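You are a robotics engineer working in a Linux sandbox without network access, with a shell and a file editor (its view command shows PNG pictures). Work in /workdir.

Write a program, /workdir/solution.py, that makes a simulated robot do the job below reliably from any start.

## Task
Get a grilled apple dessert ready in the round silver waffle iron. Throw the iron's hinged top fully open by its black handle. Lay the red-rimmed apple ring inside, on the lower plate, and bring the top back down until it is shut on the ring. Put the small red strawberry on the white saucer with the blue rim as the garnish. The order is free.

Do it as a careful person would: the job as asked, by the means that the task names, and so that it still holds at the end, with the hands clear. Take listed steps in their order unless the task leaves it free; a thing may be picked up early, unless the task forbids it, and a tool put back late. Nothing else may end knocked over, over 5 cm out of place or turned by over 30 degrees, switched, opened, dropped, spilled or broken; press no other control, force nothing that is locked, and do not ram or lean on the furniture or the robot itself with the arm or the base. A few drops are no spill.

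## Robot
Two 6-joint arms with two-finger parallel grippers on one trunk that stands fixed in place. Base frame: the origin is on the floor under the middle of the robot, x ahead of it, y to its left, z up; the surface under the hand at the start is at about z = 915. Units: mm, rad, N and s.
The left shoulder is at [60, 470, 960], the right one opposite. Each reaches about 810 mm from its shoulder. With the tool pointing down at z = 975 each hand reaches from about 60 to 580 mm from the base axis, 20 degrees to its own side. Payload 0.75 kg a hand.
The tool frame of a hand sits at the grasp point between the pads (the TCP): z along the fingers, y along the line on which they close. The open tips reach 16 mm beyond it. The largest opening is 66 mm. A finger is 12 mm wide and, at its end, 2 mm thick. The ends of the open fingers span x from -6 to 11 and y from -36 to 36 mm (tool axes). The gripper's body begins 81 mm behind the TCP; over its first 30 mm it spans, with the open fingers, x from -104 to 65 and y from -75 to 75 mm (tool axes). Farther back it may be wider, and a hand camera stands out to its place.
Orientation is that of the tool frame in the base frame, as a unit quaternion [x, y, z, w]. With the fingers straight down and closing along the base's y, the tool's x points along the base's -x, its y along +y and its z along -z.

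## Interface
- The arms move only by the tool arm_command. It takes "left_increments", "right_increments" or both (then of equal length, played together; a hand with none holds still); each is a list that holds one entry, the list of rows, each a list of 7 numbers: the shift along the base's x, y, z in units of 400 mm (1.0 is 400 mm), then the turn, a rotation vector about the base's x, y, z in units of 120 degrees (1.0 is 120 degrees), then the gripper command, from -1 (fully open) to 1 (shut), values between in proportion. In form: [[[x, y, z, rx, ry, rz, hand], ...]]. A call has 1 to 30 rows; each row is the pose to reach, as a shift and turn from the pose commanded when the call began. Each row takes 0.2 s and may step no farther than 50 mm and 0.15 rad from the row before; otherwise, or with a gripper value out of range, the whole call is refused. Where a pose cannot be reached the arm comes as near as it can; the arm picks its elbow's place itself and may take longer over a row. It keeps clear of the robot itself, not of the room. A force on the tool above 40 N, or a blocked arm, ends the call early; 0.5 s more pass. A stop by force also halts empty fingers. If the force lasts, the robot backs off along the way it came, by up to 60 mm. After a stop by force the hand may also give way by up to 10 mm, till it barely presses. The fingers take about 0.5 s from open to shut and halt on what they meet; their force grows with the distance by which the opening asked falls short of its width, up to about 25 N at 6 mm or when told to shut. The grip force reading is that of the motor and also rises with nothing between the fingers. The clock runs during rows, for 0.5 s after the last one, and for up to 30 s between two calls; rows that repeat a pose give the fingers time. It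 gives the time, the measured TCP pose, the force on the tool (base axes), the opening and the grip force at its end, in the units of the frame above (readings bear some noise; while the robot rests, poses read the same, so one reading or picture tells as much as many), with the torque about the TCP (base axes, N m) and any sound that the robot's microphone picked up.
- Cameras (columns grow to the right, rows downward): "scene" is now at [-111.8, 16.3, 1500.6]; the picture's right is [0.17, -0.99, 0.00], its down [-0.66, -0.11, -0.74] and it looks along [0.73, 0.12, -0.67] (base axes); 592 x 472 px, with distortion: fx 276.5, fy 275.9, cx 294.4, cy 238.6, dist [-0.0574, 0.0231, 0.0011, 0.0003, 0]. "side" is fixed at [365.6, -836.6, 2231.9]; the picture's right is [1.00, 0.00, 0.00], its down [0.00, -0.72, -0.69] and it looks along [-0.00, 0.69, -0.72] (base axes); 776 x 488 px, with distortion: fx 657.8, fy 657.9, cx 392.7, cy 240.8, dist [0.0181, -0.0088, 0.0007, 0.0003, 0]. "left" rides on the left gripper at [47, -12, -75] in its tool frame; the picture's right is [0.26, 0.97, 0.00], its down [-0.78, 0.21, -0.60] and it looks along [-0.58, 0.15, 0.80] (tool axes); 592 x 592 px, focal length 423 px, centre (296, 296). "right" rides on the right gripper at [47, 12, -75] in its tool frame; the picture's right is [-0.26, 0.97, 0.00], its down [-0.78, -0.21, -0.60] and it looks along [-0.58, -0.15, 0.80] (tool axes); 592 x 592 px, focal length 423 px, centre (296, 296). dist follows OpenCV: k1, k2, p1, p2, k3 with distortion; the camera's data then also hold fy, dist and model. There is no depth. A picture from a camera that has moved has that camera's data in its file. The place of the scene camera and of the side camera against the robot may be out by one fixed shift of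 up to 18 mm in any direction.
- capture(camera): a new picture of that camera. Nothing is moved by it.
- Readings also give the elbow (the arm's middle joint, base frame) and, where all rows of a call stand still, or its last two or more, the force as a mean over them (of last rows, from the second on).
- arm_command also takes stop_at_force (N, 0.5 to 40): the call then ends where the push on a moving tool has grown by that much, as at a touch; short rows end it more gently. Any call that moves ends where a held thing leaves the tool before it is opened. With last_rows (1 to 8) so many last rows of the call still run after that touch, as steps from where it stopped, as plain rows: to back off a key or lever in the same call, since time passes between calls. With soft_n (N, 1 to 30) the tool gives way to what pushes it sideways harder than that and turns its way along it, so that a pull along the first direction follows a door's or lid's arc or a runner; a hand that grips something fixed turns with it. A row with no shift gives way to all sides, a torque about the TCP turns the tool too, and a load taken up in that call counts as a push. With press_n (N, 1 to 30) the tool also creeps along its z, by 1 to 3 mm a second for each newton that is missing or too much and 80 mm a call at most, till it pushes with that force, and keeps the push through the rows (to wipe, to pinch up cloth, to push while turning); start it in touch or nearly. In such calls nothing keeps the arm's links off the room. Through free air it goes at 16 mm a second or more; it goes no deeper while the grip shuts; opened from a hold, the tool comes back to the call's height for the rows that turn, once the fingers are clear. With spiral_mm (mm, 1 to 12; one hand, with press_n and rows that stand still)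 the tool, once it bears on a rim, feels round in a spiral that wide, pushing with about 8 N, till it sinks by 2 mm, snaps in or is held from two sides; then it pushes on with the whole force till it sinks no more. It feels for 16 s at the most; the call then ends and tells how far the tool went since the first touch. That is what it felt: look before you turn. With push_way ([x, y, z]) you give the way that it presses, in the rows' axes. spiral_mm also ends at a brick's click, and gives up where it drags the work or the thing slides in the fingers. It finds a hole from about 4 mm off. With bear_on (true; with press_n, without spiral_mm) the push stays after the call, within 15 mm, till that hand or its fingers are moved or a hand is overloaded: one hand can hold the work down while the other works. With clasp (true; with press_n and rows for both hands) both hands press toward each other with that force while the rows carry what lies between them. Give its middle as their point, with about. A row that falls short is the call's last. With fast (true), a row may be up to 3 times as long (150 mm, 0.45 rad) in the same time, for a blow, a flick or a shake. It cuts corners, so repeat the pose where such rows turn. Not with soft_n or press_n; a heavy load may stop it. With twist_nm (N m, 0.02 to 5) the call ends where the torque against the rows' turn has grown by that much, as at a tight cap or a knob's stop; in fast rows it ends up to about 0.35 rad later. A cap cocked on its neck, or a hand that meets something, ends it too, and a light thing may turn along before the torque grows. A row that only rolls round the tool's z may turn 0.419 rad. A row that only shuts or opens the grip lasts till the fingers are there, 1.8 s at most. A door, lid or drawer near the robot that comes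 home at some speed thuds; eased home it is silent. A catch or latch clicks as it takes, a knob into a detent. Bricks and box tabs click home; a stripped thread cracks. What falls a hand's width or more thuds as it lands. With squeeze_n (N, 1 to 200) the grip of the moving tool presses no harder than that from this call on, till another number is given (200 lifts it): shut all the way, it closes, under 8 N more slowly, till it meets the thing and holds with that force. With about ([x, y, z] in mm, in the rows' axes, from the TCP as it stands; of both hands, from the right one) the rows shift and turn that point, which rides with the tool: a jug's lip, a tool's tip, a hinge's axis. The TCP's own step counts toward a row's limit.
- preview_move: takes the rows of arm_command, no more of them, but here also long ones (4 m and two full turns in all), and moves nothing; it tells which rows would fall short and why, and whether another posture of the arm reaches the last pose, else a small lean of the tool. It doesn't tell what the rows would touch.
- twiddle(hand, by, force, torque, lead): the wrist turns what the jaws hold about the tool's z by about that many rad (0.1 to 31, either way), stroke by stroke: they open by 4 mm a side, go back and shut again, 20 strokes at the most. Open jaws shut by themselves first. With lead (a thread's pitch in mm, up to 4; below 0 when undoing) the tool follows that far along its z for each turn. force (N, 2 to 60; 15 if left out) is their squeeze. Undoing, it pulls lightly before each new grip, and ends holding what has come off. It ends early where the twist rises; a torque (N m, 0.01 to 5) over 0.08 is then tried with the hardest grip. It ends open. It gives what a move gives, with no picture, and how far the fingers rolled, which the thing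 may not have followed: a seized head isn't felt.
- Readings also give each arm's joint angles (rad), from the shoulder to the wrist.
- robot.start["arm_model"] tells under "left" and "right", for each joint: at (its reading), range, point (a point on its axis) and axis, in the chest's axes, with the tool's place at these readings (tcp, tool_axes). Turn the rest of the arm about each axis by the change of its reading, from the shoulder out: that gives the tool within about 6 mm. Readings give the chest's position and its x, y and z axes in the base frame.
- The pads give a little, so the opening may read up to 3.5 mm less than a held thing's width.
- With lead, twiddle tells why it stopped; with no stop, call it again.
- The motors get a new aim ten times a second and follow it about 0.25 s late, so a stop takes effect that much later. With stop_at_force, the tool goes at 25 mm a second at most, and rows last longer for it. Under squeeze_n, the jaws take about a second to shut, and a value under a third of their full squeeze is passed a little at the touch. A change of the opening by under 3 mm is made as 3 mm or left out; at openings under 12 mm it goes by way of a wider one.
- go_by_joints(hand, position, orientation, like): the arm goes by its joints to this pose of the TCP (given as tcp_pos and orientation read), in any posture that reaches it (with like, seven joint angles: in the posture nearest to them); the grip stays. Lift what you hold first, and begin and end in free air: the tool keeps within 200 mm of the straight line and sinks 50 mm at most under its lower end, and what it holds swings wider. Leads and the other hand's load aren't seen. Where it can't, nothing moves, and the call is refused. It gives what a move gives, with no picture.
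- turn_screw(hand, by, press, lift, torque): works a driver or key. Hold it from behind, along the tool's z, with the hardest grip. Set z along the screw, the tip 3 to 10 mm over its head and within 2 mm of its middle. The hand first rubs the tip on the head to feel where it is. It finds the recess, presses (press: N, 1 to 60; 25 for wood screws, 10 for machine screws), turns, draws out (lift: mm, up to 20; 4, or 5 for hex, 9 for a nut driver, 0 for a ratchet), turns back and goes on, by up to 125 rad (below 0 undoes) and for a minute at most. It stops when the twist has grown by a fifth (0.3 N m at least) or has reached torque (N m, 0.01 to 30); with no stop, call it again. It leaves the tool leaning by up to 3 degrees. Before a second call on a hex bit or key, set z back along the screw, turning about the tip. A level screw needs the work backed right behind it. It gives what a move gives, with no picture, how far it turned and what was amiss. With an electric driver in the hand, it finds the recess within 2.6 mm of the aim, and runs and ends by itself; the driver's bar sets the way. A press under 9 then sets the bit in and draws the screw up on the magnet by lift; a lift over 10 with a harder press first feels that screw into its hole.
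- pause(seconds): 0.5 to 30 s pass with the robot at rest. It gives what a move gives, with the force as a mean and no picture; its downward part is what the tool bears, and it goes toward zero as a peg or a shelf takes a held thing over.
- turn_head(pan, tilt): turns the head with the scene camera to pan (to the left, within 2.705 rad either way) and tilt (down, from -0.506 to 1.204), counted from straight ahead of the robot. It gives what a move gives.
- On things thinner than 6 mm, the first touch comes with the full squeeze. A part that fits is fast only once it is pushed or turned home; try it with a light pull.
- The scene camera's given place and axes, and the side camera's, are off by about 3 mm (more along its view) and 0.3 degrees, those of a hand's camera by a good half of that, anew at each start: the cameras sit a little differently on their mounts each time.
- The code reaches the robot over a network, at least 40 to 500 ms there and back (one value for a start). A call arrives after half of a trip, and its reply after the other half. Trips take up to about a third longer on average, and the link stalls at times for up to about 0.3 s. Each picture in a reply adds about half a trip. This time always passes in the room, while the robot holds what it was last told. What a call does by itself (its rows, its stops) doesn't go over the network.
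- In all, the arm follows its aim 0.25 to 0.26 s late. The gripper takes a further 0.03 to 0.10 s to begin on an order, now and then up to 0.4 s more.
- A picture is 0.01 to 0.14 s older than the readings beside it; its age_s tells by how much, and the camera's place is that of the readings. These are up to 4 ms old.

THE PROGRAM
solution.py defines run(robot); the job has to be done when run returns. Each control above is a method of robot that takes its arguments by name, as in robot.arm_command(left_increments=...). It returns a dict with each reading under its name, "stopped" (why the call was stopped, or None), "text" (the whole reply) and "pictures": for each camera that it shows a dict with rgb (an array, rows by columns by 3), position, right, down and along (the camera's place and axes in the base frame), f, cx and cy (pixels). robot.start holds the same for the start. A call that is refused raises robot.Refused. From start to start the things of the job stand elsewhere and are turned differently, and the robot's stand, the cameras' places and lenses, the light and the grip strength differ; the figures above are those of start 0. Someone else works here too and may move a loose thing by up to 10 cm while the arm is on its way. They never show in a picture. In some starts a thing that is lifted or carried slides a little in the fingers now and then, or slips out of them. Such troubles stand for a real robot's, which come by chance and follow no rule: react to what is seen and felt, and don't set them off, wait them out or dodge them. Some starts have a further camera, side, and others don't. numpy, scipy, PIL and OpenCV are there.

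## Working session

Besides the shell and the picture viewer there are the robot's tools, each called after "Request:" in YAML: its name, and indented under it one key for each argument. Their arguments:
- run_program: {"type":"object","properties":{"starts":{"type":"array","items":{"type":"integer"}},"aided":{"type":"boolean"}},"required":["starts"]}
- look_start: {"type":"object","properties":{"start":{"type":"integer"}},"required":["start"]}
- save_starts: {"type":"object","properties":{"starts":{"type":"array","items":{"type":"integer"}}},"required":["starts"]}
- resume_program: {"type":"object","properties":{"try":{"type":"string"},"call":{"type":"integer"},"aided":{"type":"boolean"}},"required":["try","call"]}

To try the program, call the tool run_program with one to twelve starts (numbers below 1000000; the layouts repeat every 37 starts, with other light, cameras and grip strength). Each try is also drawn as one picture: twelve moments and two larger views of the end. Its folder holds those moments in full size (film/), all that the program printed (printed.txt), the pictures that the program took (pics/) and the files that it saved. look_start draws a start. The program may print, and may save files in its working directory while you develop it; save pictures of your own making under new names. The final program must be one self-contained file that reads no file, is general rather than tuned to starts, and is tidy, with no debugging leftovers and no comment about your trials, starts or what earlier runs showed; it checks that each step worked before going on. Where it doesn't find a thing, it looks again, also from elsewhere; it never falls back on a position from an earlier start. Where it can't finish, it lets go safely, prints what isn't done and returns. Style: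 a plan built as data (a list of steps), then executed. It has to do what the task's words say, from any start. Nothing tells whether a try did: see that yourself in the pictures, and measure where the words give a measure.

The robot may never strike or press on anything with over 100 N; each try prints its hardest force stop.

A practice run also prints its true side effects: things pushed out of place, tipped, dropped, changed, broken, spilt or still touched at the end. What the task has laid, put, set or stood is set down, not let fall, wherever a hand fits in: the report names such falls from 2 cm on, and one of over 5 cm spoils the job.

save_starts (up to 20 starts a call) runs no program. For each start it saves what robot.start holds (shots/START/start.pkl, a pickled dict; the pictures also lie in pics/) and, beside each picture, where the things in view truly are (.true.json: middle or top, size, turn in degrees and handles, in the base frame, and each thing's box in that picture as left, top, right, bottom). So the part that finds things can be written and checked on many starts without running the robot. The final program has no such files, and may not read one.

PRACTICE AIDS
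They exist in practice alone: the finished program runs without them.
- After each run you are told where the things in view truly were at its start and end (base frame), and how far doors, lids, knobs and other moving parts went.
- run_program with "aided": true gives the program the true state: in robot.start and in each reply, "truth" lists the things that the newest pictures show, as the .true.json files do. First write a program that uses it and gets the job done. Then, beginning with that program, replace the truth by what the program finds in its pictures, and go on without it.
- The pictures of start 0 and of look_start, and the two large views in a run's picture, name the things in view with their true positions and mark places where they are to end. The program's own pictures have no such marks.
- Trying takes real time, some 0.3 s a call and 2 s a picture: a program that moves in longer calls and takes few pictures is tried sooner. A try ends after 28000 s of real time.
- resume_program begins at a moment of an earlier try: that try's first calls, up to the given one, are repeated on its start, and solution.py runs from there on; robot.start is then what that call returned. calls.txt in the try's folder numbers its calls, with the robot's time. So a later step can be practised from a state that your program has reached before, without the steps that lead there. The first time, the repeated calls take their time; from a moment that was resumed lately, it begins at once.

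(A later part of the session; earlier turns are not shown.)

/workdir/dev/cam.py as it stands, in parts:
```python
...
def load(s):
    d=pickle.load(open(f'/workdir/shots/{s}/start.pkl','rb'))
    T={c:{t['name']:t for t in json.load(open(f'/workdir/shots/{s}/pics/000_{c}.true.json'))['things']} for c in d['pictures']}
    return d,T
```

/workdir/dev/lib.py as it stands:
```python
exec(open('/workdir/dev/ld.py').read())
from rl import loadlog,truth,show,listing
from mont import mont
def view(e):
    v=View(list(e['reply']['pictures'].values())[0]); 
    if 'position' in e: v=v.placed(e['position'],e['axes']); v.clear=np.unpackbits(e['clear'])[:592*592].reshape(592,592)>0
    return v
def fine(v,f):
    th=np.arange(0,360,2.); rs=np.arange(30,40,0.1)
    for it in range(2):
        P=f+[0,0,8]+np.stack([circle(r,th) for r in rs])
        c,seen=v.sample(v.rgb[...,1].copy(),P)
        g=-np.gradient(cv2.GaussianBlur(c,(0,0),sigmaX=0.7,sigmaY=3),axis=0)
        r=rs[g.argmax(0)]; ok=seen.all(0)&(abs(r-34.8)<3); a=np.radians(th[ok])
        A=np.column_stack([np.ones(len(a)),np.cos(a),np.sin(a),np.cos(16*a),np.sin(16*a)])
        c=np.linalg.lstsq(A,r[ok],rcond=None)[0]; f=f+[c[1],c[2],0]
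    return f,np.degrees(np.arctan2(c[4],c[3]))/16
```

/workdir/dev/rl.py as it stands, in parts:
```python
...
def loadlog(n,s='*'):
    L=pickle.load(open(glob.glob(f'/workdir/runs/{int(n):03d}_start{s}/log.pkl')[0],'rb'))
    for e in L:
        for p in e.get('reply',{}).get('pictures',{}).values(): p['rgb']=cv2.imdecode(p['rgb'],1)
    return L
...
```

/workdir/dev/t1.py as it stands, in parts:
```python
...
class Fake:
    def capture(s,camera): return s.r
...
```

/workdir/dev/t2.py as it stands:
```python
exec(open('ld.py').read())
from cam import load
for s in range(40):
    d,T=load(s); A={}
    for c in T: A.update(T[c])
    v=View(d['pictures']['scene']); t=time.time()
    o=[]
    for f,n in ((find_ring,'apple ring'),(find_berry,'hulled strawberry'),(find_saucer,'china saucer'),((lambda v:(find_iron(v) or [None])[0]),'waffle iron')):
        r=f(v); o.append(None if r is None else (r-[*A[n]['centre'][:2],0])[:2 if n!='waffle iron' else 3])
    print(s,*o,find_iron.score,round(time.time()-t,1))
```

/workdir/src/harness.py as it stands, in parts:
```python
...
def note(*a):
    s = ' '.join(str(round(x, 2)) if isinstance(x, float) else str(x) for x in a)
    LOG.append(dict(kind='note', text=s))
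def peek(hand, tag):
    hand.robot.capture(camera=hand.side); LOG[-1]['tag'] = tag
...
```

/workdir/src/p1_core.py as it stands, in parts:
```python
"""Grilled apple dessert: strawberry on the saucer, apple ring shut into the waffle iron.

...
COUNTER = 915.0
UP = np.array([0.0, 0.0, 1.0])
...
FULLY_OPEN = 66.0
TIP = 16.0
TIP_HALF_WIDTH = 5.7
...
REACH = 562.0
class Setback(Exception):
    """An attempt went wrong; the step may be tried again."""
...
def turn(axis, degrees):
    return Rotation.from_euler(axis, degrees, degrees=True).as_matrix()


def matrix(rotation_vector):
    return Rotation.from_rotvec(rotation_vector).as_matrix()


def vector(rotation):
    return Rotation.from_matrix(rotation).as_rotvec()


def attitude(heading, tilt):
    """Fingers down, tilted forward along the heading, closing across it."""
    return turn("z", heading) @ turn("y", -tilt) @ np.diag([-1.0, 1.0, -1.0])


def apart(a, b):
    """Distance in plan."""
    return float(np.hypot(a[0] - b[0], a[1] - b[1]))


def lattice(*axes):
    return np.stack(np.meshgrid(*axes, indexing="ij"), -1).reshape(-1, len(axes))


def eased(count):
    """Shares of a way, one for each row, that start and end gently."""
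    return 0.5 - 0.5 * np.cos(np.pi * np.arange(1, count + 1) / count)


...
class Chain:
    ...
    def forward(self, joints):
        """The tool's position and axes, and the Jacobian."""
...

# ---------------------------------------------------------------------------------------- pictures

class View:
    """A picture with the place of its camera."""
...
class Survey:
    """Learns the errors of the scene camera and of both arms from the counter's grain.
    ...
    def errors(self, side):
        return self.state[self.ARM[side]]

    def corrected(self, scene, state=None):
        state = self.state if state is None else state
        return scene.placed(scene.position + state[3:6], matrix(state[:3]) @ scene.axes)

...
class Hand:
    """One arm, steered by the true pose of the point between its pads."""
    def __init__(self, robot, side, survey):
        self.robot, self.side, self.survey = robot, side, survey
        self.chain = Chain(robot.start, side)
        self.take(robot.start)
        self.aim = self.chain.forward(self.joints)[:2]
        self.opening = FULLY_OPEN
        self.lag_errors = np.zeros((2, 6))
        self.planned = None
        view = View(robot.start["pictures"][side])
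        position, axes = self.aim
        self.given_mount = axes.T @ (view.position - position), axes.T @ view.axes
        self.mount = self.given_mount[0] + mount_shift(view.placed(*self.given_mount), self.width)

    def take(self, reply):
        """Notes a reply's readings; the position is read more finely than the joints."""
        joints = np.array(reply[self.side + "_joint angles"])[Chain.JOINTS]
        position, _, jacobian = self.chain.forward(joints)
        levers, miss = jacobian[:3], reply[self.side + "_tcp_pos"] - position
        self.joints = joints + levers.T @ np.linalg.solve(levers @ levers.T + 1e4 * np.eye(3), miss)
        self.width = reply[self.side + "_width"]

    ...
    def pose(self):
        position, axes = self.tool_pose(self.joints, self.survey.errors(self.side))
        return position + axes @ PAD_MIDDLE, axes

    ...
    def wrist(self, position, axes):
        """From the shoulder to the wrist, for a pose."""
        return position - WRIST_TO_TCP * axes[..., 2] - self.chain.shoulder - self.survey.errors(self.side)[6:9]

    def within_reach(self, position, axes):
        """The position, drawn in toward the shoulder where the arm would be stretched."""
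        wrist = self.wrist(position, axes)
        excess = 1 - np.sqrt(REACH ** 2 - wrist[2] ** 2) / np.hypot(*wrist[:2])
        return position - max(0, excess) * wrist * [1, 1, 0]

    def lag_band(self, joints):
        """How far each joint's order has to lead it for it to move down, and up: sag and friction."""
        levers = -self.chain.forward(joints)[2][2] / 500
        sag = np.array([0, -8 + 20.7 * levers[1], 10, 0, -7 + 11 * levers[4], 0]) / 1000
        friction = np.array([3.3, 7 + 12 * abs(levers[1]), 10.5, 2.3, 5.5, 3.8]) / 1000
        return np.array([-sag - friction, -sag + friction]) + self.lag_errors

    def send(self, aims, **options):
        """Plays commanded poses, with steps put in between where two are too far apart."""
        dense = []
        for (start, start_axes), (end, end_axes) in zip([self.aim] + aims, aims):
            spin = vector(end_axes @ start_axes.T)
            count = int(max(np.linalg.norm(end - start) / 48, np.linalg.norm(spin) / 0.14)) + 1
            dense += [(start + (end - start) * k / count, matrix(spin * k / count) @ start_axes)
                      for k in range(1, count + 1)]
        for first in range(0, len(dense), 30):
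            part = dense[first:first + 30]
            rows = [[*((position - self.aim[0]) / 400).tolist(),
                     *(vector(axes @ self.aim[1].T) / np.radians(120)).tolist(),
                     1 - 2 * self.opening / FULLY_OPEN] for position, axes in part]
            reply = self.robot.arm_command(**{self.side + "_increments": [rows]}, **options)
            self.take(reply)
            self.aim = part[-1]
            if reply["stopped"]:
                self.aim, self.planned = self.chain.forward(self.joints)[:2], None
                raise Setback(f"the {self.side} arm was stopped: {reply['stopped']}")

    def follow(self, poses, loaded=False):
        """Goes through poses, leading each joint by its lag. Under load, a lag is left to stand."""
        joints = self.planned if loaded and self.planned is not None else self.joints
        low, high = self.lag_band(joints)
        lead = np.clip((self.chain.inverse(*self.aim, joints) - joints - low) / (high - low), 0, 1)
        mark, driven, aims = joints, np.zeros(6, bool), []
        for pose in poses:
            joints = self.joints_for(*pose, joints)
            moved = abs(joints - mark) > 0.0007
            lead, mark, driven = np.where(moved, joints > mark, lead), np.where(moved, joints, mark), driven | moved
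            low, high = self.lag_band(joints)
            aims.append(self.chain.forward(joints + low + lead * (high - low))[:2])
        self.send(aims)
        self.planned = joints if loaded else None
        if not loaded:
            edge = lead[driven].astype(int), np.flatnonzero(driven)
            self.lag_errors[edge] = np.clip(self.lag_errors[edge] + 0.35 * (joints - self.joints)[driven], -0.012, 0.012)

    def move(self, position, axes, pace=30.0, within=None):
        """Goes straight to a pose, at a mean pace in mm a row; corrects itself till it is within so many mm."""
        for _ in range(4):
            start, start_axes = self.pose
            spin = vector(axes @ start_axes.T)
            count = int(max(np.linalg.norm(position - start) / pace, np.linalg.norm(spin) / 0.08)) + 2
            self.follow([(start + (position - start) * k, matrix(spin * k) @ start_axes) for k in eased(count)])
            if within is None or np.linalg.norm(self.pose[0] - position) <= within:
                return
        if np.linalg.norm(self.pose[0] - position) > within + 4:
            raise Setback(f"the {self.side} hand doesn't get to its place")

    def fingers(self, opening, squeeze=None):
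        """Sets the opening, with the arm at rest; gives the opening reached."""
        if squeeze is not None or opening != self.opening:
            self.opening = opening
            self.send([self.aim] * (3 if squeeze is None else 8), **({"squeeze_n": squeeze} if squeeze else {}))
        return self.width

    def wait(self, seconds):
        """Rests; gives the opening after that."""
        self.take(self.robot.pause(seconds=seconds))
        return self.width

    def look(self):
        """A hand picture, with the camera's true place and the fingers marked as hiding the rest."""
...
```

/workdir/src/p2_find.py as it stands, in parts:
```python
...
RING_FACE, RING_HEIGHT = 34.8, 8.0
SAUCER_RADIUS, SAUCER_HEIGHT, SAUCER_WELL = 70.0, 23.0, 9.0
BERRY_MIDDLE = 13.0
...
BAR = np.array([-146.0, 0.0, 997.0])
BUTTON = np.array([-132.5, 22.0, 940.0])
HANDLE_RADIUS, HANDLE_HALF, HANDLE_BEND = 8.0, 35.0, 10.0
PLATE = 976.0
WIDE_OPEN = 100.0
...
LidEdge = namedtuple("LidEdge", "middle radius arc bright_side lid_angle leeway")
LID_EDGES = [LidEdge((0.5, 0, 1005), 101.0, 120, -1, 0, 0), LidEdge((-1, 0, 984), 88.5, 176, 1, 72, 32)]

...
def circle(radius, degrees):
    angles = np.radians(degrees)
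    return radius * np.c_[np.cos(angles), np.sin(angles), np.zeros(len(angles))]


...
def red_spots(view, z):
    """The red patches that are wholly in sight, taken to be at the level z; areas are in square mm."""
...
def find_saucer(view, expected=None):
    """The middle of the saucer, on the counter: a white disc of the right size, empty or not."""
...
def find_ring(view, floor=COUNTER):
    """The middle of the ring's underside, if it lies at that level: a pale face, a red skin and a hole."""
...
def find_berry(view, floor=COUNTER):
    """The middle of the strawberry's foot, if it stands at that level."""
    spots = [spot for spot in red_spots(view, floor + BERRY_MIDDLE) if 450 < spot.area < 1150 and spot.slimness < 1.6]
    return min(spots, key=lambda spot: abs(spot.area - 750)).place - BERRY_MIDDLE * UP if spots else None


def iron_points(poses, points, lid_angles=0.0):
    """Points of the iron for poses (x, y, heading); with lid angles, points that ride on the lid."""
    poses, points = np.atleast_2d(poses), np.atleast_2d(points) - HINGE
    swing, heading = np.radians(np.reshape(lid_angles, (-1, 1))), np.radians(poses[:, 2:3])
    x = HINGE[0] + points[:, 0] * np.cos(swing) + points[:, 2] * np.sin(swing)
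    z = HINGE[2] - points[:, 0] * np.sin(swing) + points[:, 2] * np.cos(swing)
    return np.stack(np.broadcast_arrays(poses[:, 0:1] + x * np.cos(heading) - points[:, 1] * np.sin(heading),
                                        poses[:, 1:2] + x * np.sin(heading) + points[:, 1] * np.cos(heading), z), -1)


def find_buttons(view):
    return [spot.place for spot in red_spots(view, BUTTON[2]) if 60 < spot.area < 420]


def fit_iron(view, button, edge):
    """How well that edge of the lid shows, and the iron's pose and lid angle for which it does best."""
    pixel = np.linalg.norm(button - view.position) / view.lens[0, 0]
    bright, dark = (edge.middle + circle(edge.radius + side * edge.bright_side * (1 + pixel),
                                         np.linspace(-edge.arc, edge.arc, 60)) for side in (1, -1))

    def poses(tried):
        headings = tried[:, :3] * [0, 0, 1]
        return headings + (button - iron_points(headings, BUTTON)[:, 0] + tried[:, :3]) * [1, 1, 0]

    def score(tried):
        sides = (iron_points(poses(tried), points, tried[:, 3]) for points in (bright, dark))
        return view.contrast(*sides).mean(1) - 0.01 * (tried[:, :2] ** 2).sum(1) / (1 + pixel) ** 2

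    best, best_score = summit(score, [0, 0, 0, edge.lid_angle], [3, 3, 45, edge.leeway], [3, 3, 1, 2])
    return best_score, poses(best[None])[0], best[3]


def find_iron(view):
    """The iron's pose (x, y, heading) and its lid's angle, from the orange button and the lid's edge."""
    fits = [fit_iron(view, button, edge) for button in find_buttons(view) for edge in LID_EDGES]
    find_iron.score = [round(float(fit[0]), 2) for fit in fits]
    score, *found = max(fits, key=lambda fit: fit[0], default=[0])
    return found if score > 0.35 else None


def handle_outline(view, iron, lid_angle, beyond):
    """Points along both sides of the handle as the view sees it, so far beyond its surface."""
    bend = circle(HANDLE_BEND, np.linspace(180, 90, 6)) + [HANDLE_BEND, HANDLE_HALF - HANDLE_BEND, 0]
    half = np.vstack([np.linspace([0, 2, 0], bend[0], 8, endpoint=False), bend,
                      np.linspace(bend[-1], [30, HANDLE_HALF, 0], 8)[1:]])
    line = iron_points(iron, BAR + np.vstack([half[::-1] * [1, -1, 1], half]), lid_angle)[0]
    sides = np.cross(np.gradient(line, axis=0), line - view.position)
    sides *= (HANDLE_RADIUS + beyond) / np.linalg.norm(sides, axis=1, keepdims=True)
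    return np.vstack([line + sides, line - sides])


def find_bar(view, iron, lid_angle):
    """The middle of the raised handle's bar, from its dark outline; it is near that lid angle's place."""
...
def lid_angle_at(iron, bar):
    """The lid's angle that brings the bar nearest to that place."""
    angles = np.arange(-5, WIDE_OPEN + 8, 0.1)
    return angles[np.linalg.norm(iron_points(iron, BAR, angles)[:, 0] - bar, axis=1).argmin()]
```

View /workdir/dev/m1.png

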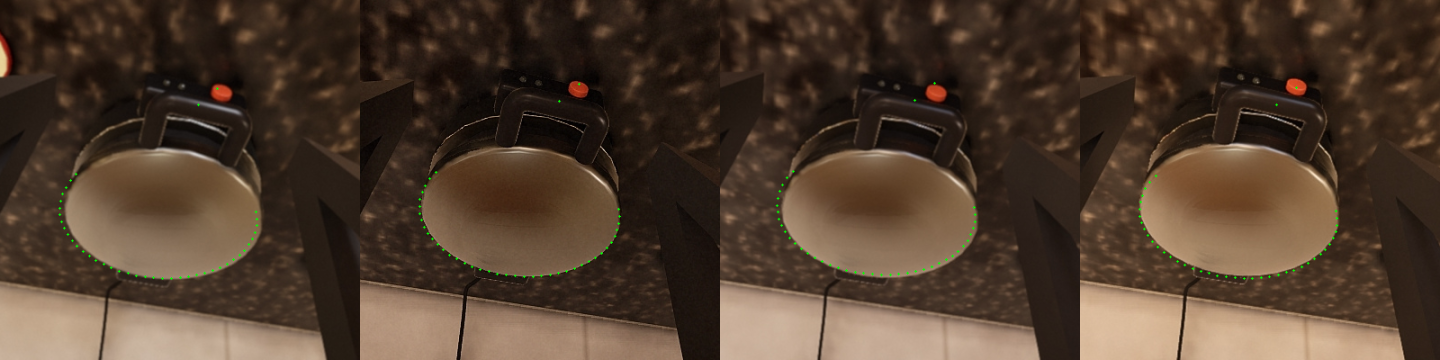

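```bash
cd /workdir/dev; cat > b5.py <<'E'
exec(open("lib.py").read())
L=loadlog(12,19)
class Rb: start=L[0]['reply']
h=Hand(Rb,'left',Survey()); h.take(L[138]['reply'])
print(h.chain.forward(h.joints+h.lag_band(h.joints).mean(0))[0]-h.chain.forward(h.joints)[0])
print(L[137]['lagerr']*1000)
print(L[138]['reply']['text'][-250:])
E
python3 b5.py
cd ../src; cp p1_core.py /tmp/p1.bak; cp p2_find.py /tmp/p2.bak; cp p3_job.py /tmp/p3.bak
python3 - <<'E'
def sub(f,*pairs):
    s=open(f).read()
    for a,b in pairs:
        assert s.count(a)==1,(s.count(a),a)
        s=s.replace(a,b)
    open(f,'w').write(s)
sub('p1_core.py',
('''        self.planned = None
        view = View(robot.start''','''        self.planned = None
        self.aim_is_sure = True
        view = View(robot.start'''),
('''                self.aim, self.planned = self.chain.forward(self.joints)[:2], None
''','''                self.aim = self.chain.forward(self.joints + self.lag_band(self.joints).mean(0))[:2]
                self.planned, self.aim_is_sure = None, False
'''),
('''        if not loaded:
            edge = lead[driven].astype(int), np.flatnonzero(driven)
            self.lag_errors[edge] = np.clip(self.lag_errors[edge] + 0.35 * (joints - self.joints)[driven], -0.012, 0.012)
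''','''        if not loaded:
            self.learn_lag(joints, (lead[driven].astype(int), np.flatnonzero(driven)))

    def learn_lag(self, wanted, edges):
        """Learns from where a free move ended; after a stop, that tells the pose the robot counts from."""
        if self.aim_is_sure:
            self.lag_errors[edges] += 0.35 * (wanted - self.joints)[edges[1]]
            self.lag_errors = np.clip(self.lag_errors, -0.012, 0.012)
        else:
            self.aim = self.aim[0] + self.chain.forward(self.joints)[0] - self.chain.forward(wanted)[0], self.aim[1]
            self.aim_is_sure = True
'''),
('''    def move(self, position, axes, pace=30.0, within=None):
        """Goes straight to a pose, at a mean pace in mm a row; corrects itself till it is within so many mm."""
        for _ in range(4):
            start, start_axes = self.pose
            spin = vector(axes @ start_axes.T)
            count = int(max(np.linalg.norm(position - start) / pace, np.linalg.norm(spin) / 0.08)) + 2
            self.follow([(start + (position - start) * k, matrix(spin * k) @ start_axes) for k in eased(count)])
            if within is None or np.linalg.norm(self.pose[0] - position) <= within:
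                return
        if np.linalg.norm(self.pose[0] - position) > within + 4:
            raise Setback(f"the {self.side} hand doesn't get to its place")
''','''    def move(self, position, axes, pace=30.0, via=()):
        """Goes to a pose in straight lines, at a mean pace in mm a row."""
        start, start_axes = self.pose
        corners, spin = np.array([start, *via, position]), vector(axes @ start_axes.T)
        marks = np.r_[0, np.linalg.norm(np.diff(corners, axis=0), axis=1).cumsum()]
        shares = eased(int(max(marks[-1] / pace, np.linalg.norm(spin) / 0.08)) + 2)
        points = np.transpose([np.interp(shares * marks[-1], marks, values) for values in corners.T])
        self.follow([(point, matrix(spin * share) @ start_axes) for point, share in zip(points, shares)])

    def settle(self, position, axes, pace, within):
        """Goes to a pose and corrects itself till it is within so many mm."""
        for _ in range(4):
            self.move(position, axes, pace)
            if np.linalg.norm(self.pose[0] - position) <= within:
                return
        if np.linalg.norm(self.pose[0] - position) > within + 4:
            raise Setback(f"the {self.side} hand doesn't get to its place")
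'''))
sub('p2_find.py',
('PLATE = 976.0','PLATE, OVER_RIM = 966.0, 997.0'),
('''LID_EDGES = [LidEdge((0.5, 0, 1005), 101.0, 120, -1, 0, 0), LidEdge((-1, 0, 984), 88.5, 176, 1, 72, 32)]''',
'''SHUT_EDGE = LidEdge((-4.5, 0, 1005), 101.0, 120, -1, 0, 0)
RAISED_EDGE = LidEdge((-1, 0, 984), 88.5, 176, 1, 72, 32)'''),
('for edge in LID_EDGES]','for edge in (SHUT_EDGE, RAISED_EDGE)]'),
('''def iron_points(''','''def find_garnish(view, saucer):
    """The strawberry's foot if it is on the saucer, whose white makes it look smaller from afar."""
    for spot in red_spots(view, COUNTER + SAUCER_WELL + BERRY_MIDDLE):
        if 200 < spot.area < 1150 and spot.slimness < 1.6 and apart(spot.place, saucer) < SAUCER_RADIUS:
            return spot.place - BERRY_MIDDLE * UP
    return None


def iron_points('''),
('''def handle_outline(''','''def shows_raised_lid(view, iron, lid_angle):
    """Whether the lower part of the lid's bright rim is in the picture where it should be."""
    rim, plate = (iron_points(iron, RAISED_EDGE.middle + circle(RAISED_EDGE.radius + beyond, np.arange(-50, 51, 2)),
                              lid_angle) for beyond in (6, -8))
    contrast = view.contrast(rim, plate)
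    shows_raised_lid.score = np.count_nonzero(contrast), (contrast > 0.4).sum()
    return (contrast > 0.4).sum() > max(10, 0.6 * np.count_nonzero(contrast))


def handle_outline('''))
E
cat > p3_job.py <<'E'


# ------------------------------------------------------------------------------------------ skills

# short, gap: how far the fingertips stay before the thing's middle and above its foot;
# widths: the openings that mean it is held.
Food = namedtuple("Food", "name find short gap opening widths most_tilt")
BERRY = Food("strawberry", find_berry, -2.5, 4.0, 46.0, (20, 37), 50)
RING = Food("apple ring", find_ring, 19.5, 1.7, FULLY_OPEN, (50, 65.2), 16)
Load = namedtuple("Load", "hand food origin tilt")

GENTLE, FIRM = 4.5, 15.0
LEAST_TILT = 12
HOVER, CARRY_HEIGHT = 60.0, 30.0
ROOM = {"iron": 190.0, "saucer": 135.0, "ring": 90.0}

# The ring is wider than the jaws, so they take it by a chord of its rim.
TRIAL_SHORT, TRIAL_OPENING, TRIAL_HELD = 22.3, 54.0, 57.8
RING_CHORD, CHORD_SLOPE = 61.8, 0.65

# The handle is held from above up to HALF_WAY, and from the front beyond it.
# From UPRIGHT on the lid stands by itself, and the fingertips push the bar to its stop.
LEVEL = np.array([[0, 0, 1.0], [-1, 0, 0], [0, -1, 0]])
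HALF_WAY, UPRIGHT = 52.0, 92.0
BAR_DEPTH, AGAINST_BAR = 7.5, 15.0
AROUND_BAR, LOOSE_ON_BAR, BEHIND_BAR, BAR_WIDTHS = 32.0, 23.0, 9.0, (10, 22)


def tip_pose(spot, heading, tilt, short, gap):
    """The pose that has the fingertips so far short of a spot and so far above it."""
    axes = attitude(heading, tilt)
    tips = spot - short * turn("z", heading)[:, 0] + (gap + TIP_HALF_WIDTH * np.sin(np.radians(tilt))) * UP
    return tips - TIP * axes[:, 2], axes


def grip_pose(hand, food, foot, tilt):
    return tip_pose(foot, hand.heading(foot), tilt, food.short, food.gap)


def tilt_for(hand, short, *spots):
    """The least tilt with which the hand reaches the spots and can hover over them."""
    for tilt in range(LEAST_TILT, 90, 2):
        poses = [tip_pose(spot, hand.heading(spot), tilt, short, 0) for spot in spots]
        if all(hand.reaches(position - back * axes[:, 2], axes) for position, axes in poses for back in (0, HOVER)):
            break
    return tilt


class Job:
    """The robot's skills, and what it has last seen of the things."""

    def __init__(self, robot):
        self.robot = robot
        self.survey = Survey()
        self.hands = [Hand(robot, side, self.survey) for side in ("left", "right")]
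        self.left = self.hands[0]
        self.places = {}
        self.lid_angle = 0.0
        self.bar_error = np.zeros(3)
        self.load = None
        self.on_handle = None

    # Getting about and searching

    def travel(self, hand, position, axes, height=COUNTER + 170):
        """Goes to a pose; if it is far, by a way that is no lower than that height."""
        start, start_axes = hand.pose
        if apart(start, position) > 110:
            if start[2] < height - 15:
                hand.move(hand.within_reach(np.r_[start[:2], height], start_axes), start_axes)
            if position[2] < height - 15:
                hand.move(hand.within_reach(np.r_[position[:2], height], axes), axes)
        hand.move(hand.within_reach(position, axes), axes)

    def park(self, hand):
        place = hand.chain.shoulder + [160, 70 * np.sign(hand.chain.shoulder[1]), 220]
        if np.linalg.norm(hand.pose[0] - place) > 40:
            self.travel(hand, place, attitude(0, 0))

    def clear_hands(self):
        for hand in self.hands:
            self.park(hand)

    def scene(self):
        return View(self.robot.capture(camera="scene")["pictures"]["scene"])

    def overview(self):
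        self.clear_hands()
        return self.survey.corrected(self.scene())

    def views(self):
        """Ever more views of the counter: from the head, then from the hands as they pass over it."""
        yield self.overview()
        for hand in self.hands:
            side = np.sign(hand.chain.shoulder[1])
            hand.fingers(FULLY_OPEN)
            for y, heading in ((600, 0), (400, 0), (220, 0), (200, -35)):
                self.travel(hand, np.array([300, side * y, COUNTER + 270]), attitude(side * heading, 0))
                yield hand.look()
            self.park(hand)
        yield self.overview()

    def search(self, **finders):
        """Notes the places of the named things."""
        for view in self.views():
            for name, find in list(finders.items()):
                place = find(view)
                note("search", name, place)
                if place is not None:
                    self.places[name] = place
                    del finders[name]
            if not finders:
                return
        raise Setback(f"the {' and the '.join(finders)} can't be found")

    def free_spot(self, start, suits, others):
        """The nearest spot on the counter that suits, with room from the other things there and on the way."""
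        spots = lattice(np.arange(min(start[0], 370), 560, 10), np.arange(-300, 700, 10), [COUNTER])
        for name in set(others) & set(self.places):
            ways = np.linspace(start, spots, 12)[..., :2] - self.places[name][:2]
            gaps = np.linalg.norm(ways, axis=-1)
            spots = spots[(gaps[-1] > ROOM[name] + 10) & (gaps.min(0) >= np.minimum(gaps[0], ROOM[name]) - 1)]
        for spot in sorted(spots, key=lambda spot: apart(spot, start)):
            if suits(spot):
                return spot
        raise Setback("there is no free spot within reach")

    # Taking and putting down

    def close_in(self, hand, food, foot, tilt):
        """Comes to hover over a thing, looking at it on the way; gives its exact place."""
        hand.fingers(FULLY_OPEN)
        for back in (150, HOVER):
            position, axes = grip_pose(hand, food, foot, tilt)
            self.travel(hand, position - back * axes[:, 2], axes)
            seen = food.find(hand.look(), foot[2])
            note("close in", seen)
            if seen is None or apart(seen, foot) > 25:
                raise Setback(f"the {food.name} is no longer where it was")
            foot = seen
        return foot

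    def check_load(self):
        hand, food = self.load[:2]
        if not food.widths[0] < hand.width < food.widths[1]:
            raise Setback(f"the {food.name} isn't in the fingers")

    def lift(self, load):
        self.load = load
        self.check_load()
        position, axes = load.hand.pose
        load.hand.move(position - CARRY_HEIGHT * axes[:, 2] / -axes[2, 2], axes, pace=8)
        self.check_load()

    def carry(self, foot, tilt, via=()):
        """Takes the load to where it has its foot at that point, by way of the other points."""
        hand, food = self.load[:2]
        poses = [grip_pose(hand, food, point, tilt) for point in (*via, foot)]
        *corners, end = (hand.within_reach(*pose) for pose in poses)
        hand.move(end, poses[-1][1], pace=20, via=corners)
        self.check_load()

    def let_go(self, hand, opening):
        """Opens the fingers; an order so near their opening that it is left out is made larger by a squeeze."""
        if hand.fingers(opening) < opening - 0.9:
            hand.fingers(0, 2 * GENTLE)
            hand.fingers(opening)

    def set_down(self, foot, tilt):
        hand, food = self.load[:2]
        position, axes = grip_pose(hand, food, foot, tilt)
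        hand.settle(position + 12 * UP, axes, pace=10, within=3)
        hand.move(position, axes, pace=3)
        self.let_go(hand, food.opening)
        self.load = None
        hand.move(position - HOVER * axes[:, 2], axes, pace=8)

    # The strawberry

    def is_garnished(self):
        def find_anywhere(view):
            garnish = find_garnish(view, self.places["saucer"]) if "saucer" in self.places else None
            return find_berry(view) if garnish is None else garnish

        self.places.pop("saucer", None)
        self.search(saucer=find_saucer, strawberry=find_anywhere)
        return apart(self.places["strawberry"], self.places["saucer"]) < 45

    def grasp_berry(self, hand, foot, tilt):
        foot = self.close_in(hand, BERRY, foot, tilt)
        position, axes = grip_pose(hand, BERRY, foot, tilt)
        hand.fingers(BERRY.opening)
        hand.settle(position - 30 * axes[:, 2], axes, pace=12, within=2)
        hand.settle(position, axes, pace=4, within=2)
        hand.fingers(0, GENTLE)
        self.lift(Load(hand, BERRY, foot, tilt))

    def follow_saucer(self, hand, tilt):
        """Carries the strawberry over the saucer, wherever that now is; gives the tilt that this takes."""
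        for _ in range(4):
            saucer = self.places["saucer"]
            needed = max(tilt, tilt_for(hand, BERRY.short, saucer))
            if needed > min(tilt + 10, BERRY.most_tilt):
                break
            self.carry(saucer + 50 * UP, needed)
            seen = find_saucer(hand.look(), saucer)
            if seen is None:
                seen = find_saucer(self.survey.corrected(self.scene()))
            note("saucer", seen)
            if seen is None:
                break
            self.places["saucer"] = seen
            if apart(seen, saucer) < 15:
                return needed
        raise Setback("the saucer is no longer where it was")

    def garnish(self):
        """Takes the strawberry to the saucer or, if no hand reaches both, to where the other hand gets it."""
        berry, saucer = self.places["strawberry"], self.places["saucer"]

        def best_hand(*spots):
            tilts = {hand: tilt_for(hand, BERRY.short, *spots) for hand in self.hands}
            return min(tilts.items(), key=lambda item: item[1])

        hand, tilt = best_hand(berry, saucer)
        (giver, first_tilt), (taker, _) = best_hand(berry), best_hand(saucer)
        note("garnish", hand.side, tilt)
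        if tilt <= 42 or giver is taker:
            self.grasp_berry(hand, berry, min(tilt, BERRY.most_tilt))
            tilt = self.follow_saucer(hand, self.load.tilt)
            self.set_down(self.places["saucer"] + SAUCER_WELL * UP, tilt)
        else:
            self.note_ring(self.overview())
            spot = self.free_spot(
                berry, lambda spot: all(tilt_for(hand, BERRY.short, spot) <= 30 for hand in self.hands), ROOM)
            tilt = int(np.clip(first_tilt, 30, BERRY.most_tilt))
            self.grasp_berry(giver, berry, tilt)
            self.carry(spot + CARRY_HEIGHT * UP, tilt)
            giver.look()
            self.set_down(spot, tilt)

    # The ring

    def plate(self):
        return np.r_[self.places["iron"][:2], PLATE]

    def note_ring(self, view, floor=COUNTER):
        self.places.pop("ring", None)
        ring = find_ring(view, floor)
        if ring is not None and (floor == COUNTER or apart(ring, self.plate()) < 110):
            self.places["ring"] = ring

    def is_loaded(self):
        self.note_ring(self.view_iron(), PLATE)
        note("loaded", self.places.get("ring"))
        return "ring" in self.places and apart(self.places["ring"], self.plate()) < 30

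    def slide_ring(self, ring, goal):
        """Draws the ring toward the goal, with the fingertips on its face."""
        direction = (goal - ring) / apart(goal, ring)
        touch = ring + 15 * direction + RING_HEIGHT * UP
        stroke = min(apart(goal, ring) + 5, 130) * direction
        tilts = {hand: tilt_for(hand, 0, touch, touch + stroke) for hand in self.hands}
        hand = min(tilts, key=tilts.get)
        tilt = int(np.clip(tilts[hand], 20, 50))
        touch += self.close_in(hand, RING, ring, tilt) - ring
        hand.fingers(0, GENTLE)
        position, axes = tip_pose(touch, hand.heading(touch), tilt, 0, -5)
        hand.settle(position + 16 * UP, axes, pace=12, within=2.5)
        hand.follow([(position + 16 * (1 - share) * UP, axes) for share in eased(6)], loaded=True)
        hand.follow([(position + share * stroke, axes) for share in eased(16)], loaded=True)
        hand.move(hand.within_reach(position + stroke + 40 * UP, axes), axes, pace=10)

    def bring_ring_near(self):
        """Slides the ring till it lies free and near enough for the left hand's grip; gives its place."""
        def near_enough(spot, spare=4):
            return tilt_for(self.left, RING.short, spot) <= RING.most_tilt - spare

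        for _ in range(5):
            self.search(ring=find_ring)
            ring = self.places["ring"]
            others = {"iron", "saucer"} & set(self.places)
            if near_enough(ring, 0) and all(apart(ring, self.places[name]) > ROOM[name] - 15 for name in others):
                return ring
            self.slide_ring(ring, self.free_spot(ring, near_enough, others))
        raise Setback("the apple ring can't be brought within reach")

    def grasp_ring(self, ring, tilt):
        """Tries a shallow grip from several sides till the rim holds in it, then takes a deeper one there."""
        hand = self.left
        ring = self.close_in(hand, RING, ring, tilt)
        bearing = hand.heading(ring)
        for swing in (-9, 9, 0, 18, -4, 14):
            position, axes = tip_pose(ring, bearing + swing, tilt, TRIAL_SHORT, RING.gap)
            ahead = turn("z", bearing + swing)[:, 0]
            hand.move(position - 5 * ahead + 12 * UP, axes, pace=12)
            hand.move(position - 5 * ahead, axes, pace=3)
            hand.settle(position, axes, pace=2, within=1.3)
            first = hand.fingers(TRIAL_OPENING, GENTLE)
            width = hand.wait(1.5)
            note("trial", round(bearing + swing), first, width)
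            hand.fingers(FULLY_OPEN)
            if width > TRIAL_HELD and first - width < 0.35:
                deeper = hand.pose[0] + (RING_CHORD - width) / CHORD_SLOPE * ahead
                hand.settle(np.r_[deeper[:2], position[2]], axes, pace=2, within=1.3)
                hand.fingers(0, GENTLE)
                self.lift(Load(hand, RING, ring, tilt))
                return
            hand.move(position - 8 * ahead + 30 * UP, axes, pace=8)
            ring = find_ring(hand.look())
            if ring is None:
                break
        raise Setback("the fingers get no hold on the apple ring")

    def past_rim(self, spot):
        """The point on the way from the plate to a spot at which a carried ring is clear of the iron."""
        middle = self.places["iron"][:2]
        return np.r_[middle + 155 * (spot[:2] - middle) / apart(spot, middle), OVER_RIM]

    def load_iron(self):
        if self.lid_angle < UPRIGHT:
            self.open_lid()
        elif "ring" in self.places:
            self.slide_ring(self.places["ring"], self.plate())
        else:
            ring = self.bring_ring_near()
            tilt = tilt_for(self.left, RING.short, ring, self.plate())
            self.grasp_ring(ring, tilt)
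            self.carry(iron_points(self.places["iron"], [-25, 0, OVER_RIM])[0, 0], tilt, via=[self.past_rim(ring)])
            if not shows_raised_lid(self.left.look(), self.places["iron"], self.lid_angle):
                raise Setback("the iron is no longer where it was")
            note("lid shows", shows_raised_lid.score)
            self.set_down(self.plate(), tilt)

    # The lid

    def view_iron(self):
        """Finds the iron's pose and its lid's angle in a hand picture from in front of it; gives that."""
        def find_pose(view):
            found = find_iron(view)
            return found and found[0]

        for _ in range(3):
            if "iron" not in self.places:
                self.search(iron=find_pose)
            iron = self.places.pop("iron")
            self.travel(self.left, iron_points(iron, [-245, -40, 1185])[0, 0], attitude(iron[2], 10))
            self.left.fingers(FULLY_OPEN)
            view = self.left.look()
            found = find_iron(view)
            note("iron", found, find_iron.score)
            if found:
                self.places["iron"], self.lid_angle = found
                self.bar_error = np.zeros(3)
                if apart(found[0], iron) < 30:
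                    return view
        raise Setback("the iron can't be made out from close by")

    def is_open(self):
        self.view_iron()
        return self.lid_angle > WIDE_OPEN - 3.5

    def is_shut(self):
        self.view_iron()
        return self.lid_angle == 0

    def bar_at(self, lid_angle):
        share = np.interp(lid_angle, [HALF_WAY, UPRIGHT], [0, 1])
        return iron_points(self.places["iron"], BAR, lid_angle)[0, 0] + share * self.bar_error

    def handle_axes(self, pitch):
        """Fingers above and below the bar, swung out of the arm's plane so that the wrist stays bent."""
        iron = self.places["iron"]
        bearing = self.left.heading(iron_points(iron, BAR, WIDE_OPEN)[0, 0]) - iron[2]
        side = 1 if bearing < 0 else -1
        swing = bearing + side * (13.5 + np.degrees(self.survey.errors("left")[4]))
        return turn("z", iron[2]) @ turn("y", pitch) @ turn("z", swing) @ LEVEL * [-side, -side, 1]

    def handle_pose(self, lid_angle, from_front, back=0.0):
        """The pose of the hand on the bar, or that far back; from the front it is as steep as its reach allows."""
        bar = self.bar_at(lid_angle)
        for pitch in np.arange(10, -14.1, -0.5) if from_front else [np.interp(lid_angle, [0, HALF_WAY], [38, 48])]:
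            axes = self.handle_axes(pitch)
            if self.left.reaches(bar - BAR_DEPTH * axes[:, 2], axes):
                break
        return bar - (BAR_DEPTH + back) * axes[:, 2], axes

    def view_bar(self):
        """Measures the raised handle from just in front of it."""
        self.left.move(*self.handle_pose(self.lid_angle, True, 36), pace=12)
        bar = find_bar(self.left.look(), self.places["iron"], self.lid_angle)
        note("bar", bar, find_bar.score)
        if bar is None:
            raise Setback("the handle isn't where it should be")
        self.lid_angle = lid_angle_at(self.places["iron"], bar)
        self.bar_error = bar - iron_points(self.places["iron"], BAR, self.lid_angle)[0, 0]
        note("angle", self.lid_angle, self.bar_error)

    def view_button(self):
        """Makes sure by its button that the shut iron still stands where it was seen."""
        position, axes = self.handle_pose(0, False, 75)
        self.travel(self.left, position + 40 * axes[:, 0], axes)
        expected = iron_points(self.places["iron"], BUTTON)[0, 0]
        gaps = [apart(button, expected) for button in find_buttons(self.left.look())]
        note("button", gaps)
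        if min(gaps, default=np.inf) > 10:
            raise Setback("the iron is no longer where it was")

    def check_bar(self):
        if not BAR_WIDTHS[0] < self.left.width < BAR_WIDTHS[1]:
            self.on_handle = None
            raise Setback("the handle isn't in the fingers")

    def grip_bar(self, from_front):
        self.left.fingers(0, FIRM)
        self.on_handle = "front" if from_front else "above"
        self.check_bar()

    def take_handle(self):
        from_front = self.lid_angle > 0
        if from_front:
            self.left.fingers(AROUND_BAR)
            self.travel(self.left, *self.handle_pose(self.lid_angle, True, 140))
            self.view_bar()
        else:
            self.view_button()
            self.left.fingers(AROUND_BAR)
            self.left.settle(*self.handle_pose(0, False, 25), pace=12, within=3)
        self.left.settle(*self.handle_pose(self.lid_angle, from_front), pace=6, within=3.5)
        self.grip_bar(from_front)

    def swing_lid(self, end):
        """Takes the held handle along its arc."""
        angles = self.lid_angle + (end - self.lid_angle) * eased(int(abs(end - self.lid_angle) / 2.2) + 5)
        self.left.follow([self.handle_pose(angle, self.on_handle == "front") for angle in angles], loaded=True)
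        self.lid_angle = end
        self.check_bar()

    def change_grip(self, from_front):
        """Turns the hand about the bar, which rests between the loosened fingers meanwhile."""
        self.left.fingers(LOOSE_ON_BAR)
        start, (end, end_axes) = self.handle_pose(HALF_WAY, not from_front), self.handle_pose(HALF_WAY, from_front)
        spin = vector(end_axes @ start[1].T)
        self.left.follow([(start[0] + (end - start[0] + 4 * UP) * share, matrix(spin * share) @ start[1])
                          for share in eased(12)], loaded=True)
        self.grip_bar(from_front)

    def leave_handle(self, back):
        from_front, self.on_handle = self.on_handle == "front", None
        self.left.fingers(AROUND_BAR)
        self.left.move(*self.handle_pose(self.lid_angle, from_front, back), pace=8)

    def push_lid_home(self):
        """Pushes the bar of the upright lid to its stop, cradled by the nearly shut fingertips."""
        self.view_bar()
        self.left.fingers(BEHIND_BAR)
        self.left.settle(*self.handle_pose(self.lid_angle, True, AGAINST_BAR + 6), pace=6, within=2.5)
        angles = self.lid_angle + (WIDE_OPEN + 1.5 - self.lid_angle) * eased(12)
        self.left.follow([self.handle_pose(angle, True, AGAINST_BAR) for angle in angles], loaded=True)
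        peek(self.left, "pushed")
        self.left.move(*self.handle_pose(WIDE_OPEN, True, AGAINST_BAR + 20), pace=4)
        self.left.move(*self.handle_pose(UPRIGHT, True, 110))

    def open_lid(self):
        if self.lid_angle < UPRIGHT - 5:
            self.take_handle()
            if self.on_handle == "above":
                self.swing_lid(HALF_WAY)
                self.change_grip(True)
            self.swing_lid(UPRIGHT)
            self.leave_handle(25)
        else:
            self.left.fingers(AROUND_BAR)
            self.travel(self.left, *self.handle_pose(self.lid_angle, True, 140))
        self.push_lid_home()

    def lower_lid(self):
        if self.on_handle == "front":
            self.swing_lid(HALF_WAY)
            self.change_grip(False)
        self.swing_lid(0.5)
        self.leave_handle(70)

    def shut_lid(self):
        self.take_handle()
        self.lower_lid()

    # Beginning, mishaps and end

    def has_bearings(self):
        return len(self.survey.matched_at) == len(self.hands)

    def get_bearings(self):
        """Takes the scene picture that the hand pictures are matched with, and one of these for each hand."""
        self.clear_hands()
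        self.survey.reference = self.scene()
        for hand in self.hands:
            for place in ([], [330, 330, 1150], [330, 150, 1120]):
                if place and hand.side not in self.survey.matched_at:
                    self.travel(hand, np.array(place) * [1, np.sign(hand.chain.shoulder[1]), 1], attitude(0, 0))
                if hand.side not in self.survey.matched_at:
                    hand.look()

    def put_back(self):
        """Returns what a hand still holds to where it came from; a lid that would fall is lowered."""
        if self.load:
            self.check_load()
            hand, food, origin, tilt = self.load
            over_iron = food is RING and apart(hand.pose[0], self.plate()) < 160
            self.carry(origin + CARRY_HEIGHT * UP, tilt, via=[self.past_rim(origin)] if over_iron else [])
            self.set_down(origin, tilt)
        if self.on_handle:
            position, axes = self.left.pose
            self.lid_angle = lid_angle_at(self.places["iron"], position + BAR_DEPTH * axes[:, 2])
            self.check_bar()
            if self.lid_angle < UPRIGHT - 7:
                self.lower_lid()

    def is_clear(self, hand):
        return apart(hand.pose[0], hand.chain.shoulder) < 220

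    def hands_are_clear(self):
        return all(self.is_clear(hand) for hand in self.hands)

    def withdraw(self, hand):
        if not self.is_clear(hand):
            hand.fingers(max(hand.opening, min(FULLY_OPEN, hand.width + 15)))
            position, axes = hand.pose
            hand.move(hand.within_reach(position - 70 * axes[:, 2], axes), axes, pace=10)

    def recover(self):
        """After a mishap, frees the hands and gets them clear."""
        for action, *arguments in [(self.put_back,)] + [(self.withdraw, hand) for hand in self.hands]:
            try:
                action(*arguments)
            except (Setback, self.robot.Refused) as trouble:
                print(f"While getting clear: {trouble}")
        self.load = self.on_handle = None


# -------------------------------------------------------------------------------------------- plan

Step = namedtuple("Step", "aim do done needs")
PLAN = [
    Step("find the bearings", Job.get_bearings, Job.has_bearings, None),
    Step("put the strawberry on the saucer", Job.garnish, Job.is_garnished, "find the bearings"),
    Step("throw the iron open", Job.open_lid, Job.is_open, "find the bearings"),
    Step("lay the ring on the plate", Job.load_iron, Job.is_loaded, "throw the iron open"),
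    Step("shut the iron on the ring", Job.shut_lid, Job.is_shut, "lay the ring on the plate"),
    Step("see that the strawberry is still on the saucer", Job.garnish, Job.is_garnished,
         "put the strawberry on the saucer"),
    Step("take the hands away", Job.clear_hands, Job.hands_are_clear, None),
]
ATTEMPTS = 6


def carry_out(job, step):
    """Works at a step till its check passes; tells whether it did."""
    for attempts_left in range(ATTEMPTS, -1, -1):
        try:
            if step.done(job):
                return True
            if attempts_left:
                step.do(job)
        except (Setback, job.robot.Refused) as trouble:
            print(f"To {step.aim}: {trouble}")
            note("TROUBLE", trouble)
            job.recover()
    return False


def run(robot):
    job, undone = Job(robot), []
    for step in PLAN:
        if step.needs in undone or not carry_out(job, step):
            undone.append(step.aim)
    print("Not done: " + "; ".join(undone) if undone else "The dessert is ready.")
E
python3 - <<'E'
s=open('p1_core.py').read()
a='''    def within_reach(self, position, axes):'''
s=s.replace(a,'''    def reaches(self, position, axes):
        return np.linalg.norm(self.wrist(position, axes)) <= REACH

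'''+a)
open('p1_core.py','w').write(s)
E
cat p1_core.py p2_find.py p3_job.py harness.py > ../solution.py; python3 -m pyflakes ../solution.py 2>&1 | head; cd ../dev; cat > b6.py <<'E'
exec(open("lib.py").read())
for s,i,j in ((0,120,89),(4,246,211)):
    L=loadlog(12,s); p,a=find_iron(view(L[j-1])); v=view(L[i])
    for d in ([0,0,0],[4,0,0],[-4,0,0],[0,6,0],[25,0,0],[-25,0,0],[0,25,0],[0,-25,0],[60,0,0],[-60,0,0],[0,60,0]): print(d,shows_raised_lid(v,p+d,a),shows_raised_lid.score,end='; ')
    print()
E
python3 b6.py; python3 t2.py | awk '{print}' | cut -c1-120 | head -12
```

```text
[-0.1  0.1  9.4]
[[ 1.2 -1.4 -5.5 -0.   6.   1. ]
 [-1.4  1.2 -2.9  0.8  1.5  0.7]]
chest position: [0.1, 0.0, 960.0]
chest axes: [[1.0, 0.0, 0.0], [0.0, 1.0, 0.0], [0.0, 0.0, 1.0]]
head pan, tilt: [-0.124, 0.595]
heard: thud, thud
stopped in row 8 (left hand): the held thing left the tool; the commanded pose is now the measured one
python3.13: No module named pyflakes
[0, 0, 0] True (np.int64(51), np.int64(49)); [4, 0, 0] True (np.int64(51), np.int64(49)); [-4, 0, 0] True (np.int64(51), np.int64(48)); [0, 6, 0] True (np.int64(51), np.int64(51)); [25, 0, 0] False (np.int64(51), np.int64(24)); [-25, 0, 0] False (np.int64(46), np.int64(7)); [0, 25, 0] False (np.int64(51), np.int64(16)); [0, -25, 0] False (np.int64(36), np.int64(18)); [60, 0, 0] False (np.int64(51), np.int64(0)); [-60, 0, 0] False (np.int64(41), np.int64(0)); [0, 60, 0] False (np.int64(51), np.int64(7)); 
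[0, 0, 0] True (np.int64(51), np.int64(51)); [4, 0, 0] True (np.int64(51), np.int64(51)); [-4, 0, 0] True (np.int64(51), np.int64(51)); [0, 6, 0] True (np.int64(51), np.int64(51)); [25, 0, 0] True (np.int64(51), np.int64(36)); [-25, 0, 0] False (np.int64(51), np.int64(29)); [0, 25, 0] False (np.int64(51), np.int64(17)); [0, -25, 0] True (np.int64(50), np.int64(36)); [60, 0, 0] False (np.int64(51), np.int64(0)); [-60, 0, 0] False (np.int64(44), np.int64(0)); [0, 60, 0] False (np.int64(45), np.int64(6)); 
0 [16.2 11. ] [14.9  8.8] [15.8  8.1] [22.6 13.5  1.4] [0.65, 0.29, 0.17, 0.28] 0.7
1 [9.2 0.4] [10.6 -2.8] [11.1 -9.2] [19.6  5.4  1. ] [0.63, 0.23] 0.4
2 [7.  9.5] [3.  7.7] [5.8 6. ] [13.  14.9  0.2] [0.04, 0.11, 0.65, 0.23] 0.7
3 [-4.4  1.5] [-8.9 -1.1] [-5.7 -1.1] [-2.2  3.9 -1.9] [0.52, 0.24, 0.16, 0.23] 0.7
4 [7.5 5.9] [4.8 4.4] [4.5 4.9] [13.1  5.9 -0.3] [0.65, 0.22] 0.4
5 [12.1 -2.2] [11.1 -4.5] [10.8 -6. ] [17.6 -0.5 -0.2] [0.69, 0.25, 0.19, 0.22] 0.8
6 [21.7  0.1] [21.8 -3.1] [19.  -2.7] [29.   2.3 -0.2] [0.68, 0.25] 0.4
7 [20.5 -3.1] [16.  -3.1] [19.1 -8.8] [24.1  0.5  0. ] [0.68, 0.22] 0.5
8 [18.   1.3] [11.7 -4.6] [16.  -3.8] [27.   5.8  0. ] [0.54, 0.19, 0.16, 0.22] 0.6
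9 [ 6.3 -4.6] [ 4.7 -6.8] [ 1.2 -6.6] [13.4 -4.1 -0.3] [0.65, 0.25] 0.5
10 [2.8 7.8] [-0.4  5.8] [2.9 3.3] [ 5.9 12.7  0. ] [0.15, 0.23, 0.67, 0.22] 0.6
11 [14.7 -2.5] [13.8 -4.7] [15.1 -5.4] [20.3 -1.3 -0.2] [0.64, 0.23, 0.17, 0.22] 0.7
```

```bash
cd /workdir/src; sed -i 's/\[-25, 0, OVER_RIM\]/[-40, 0, OVER_RIM]/' p3_job.py; cat p1_core.py p2_find.py p3_job.py harness.py > ../solution.py; python3 -c "import ast;ast.parse(open('../solution.py').read())"; grep -n "within=" p3_job.py | grep -v settle; nproc
```

```text
2
```

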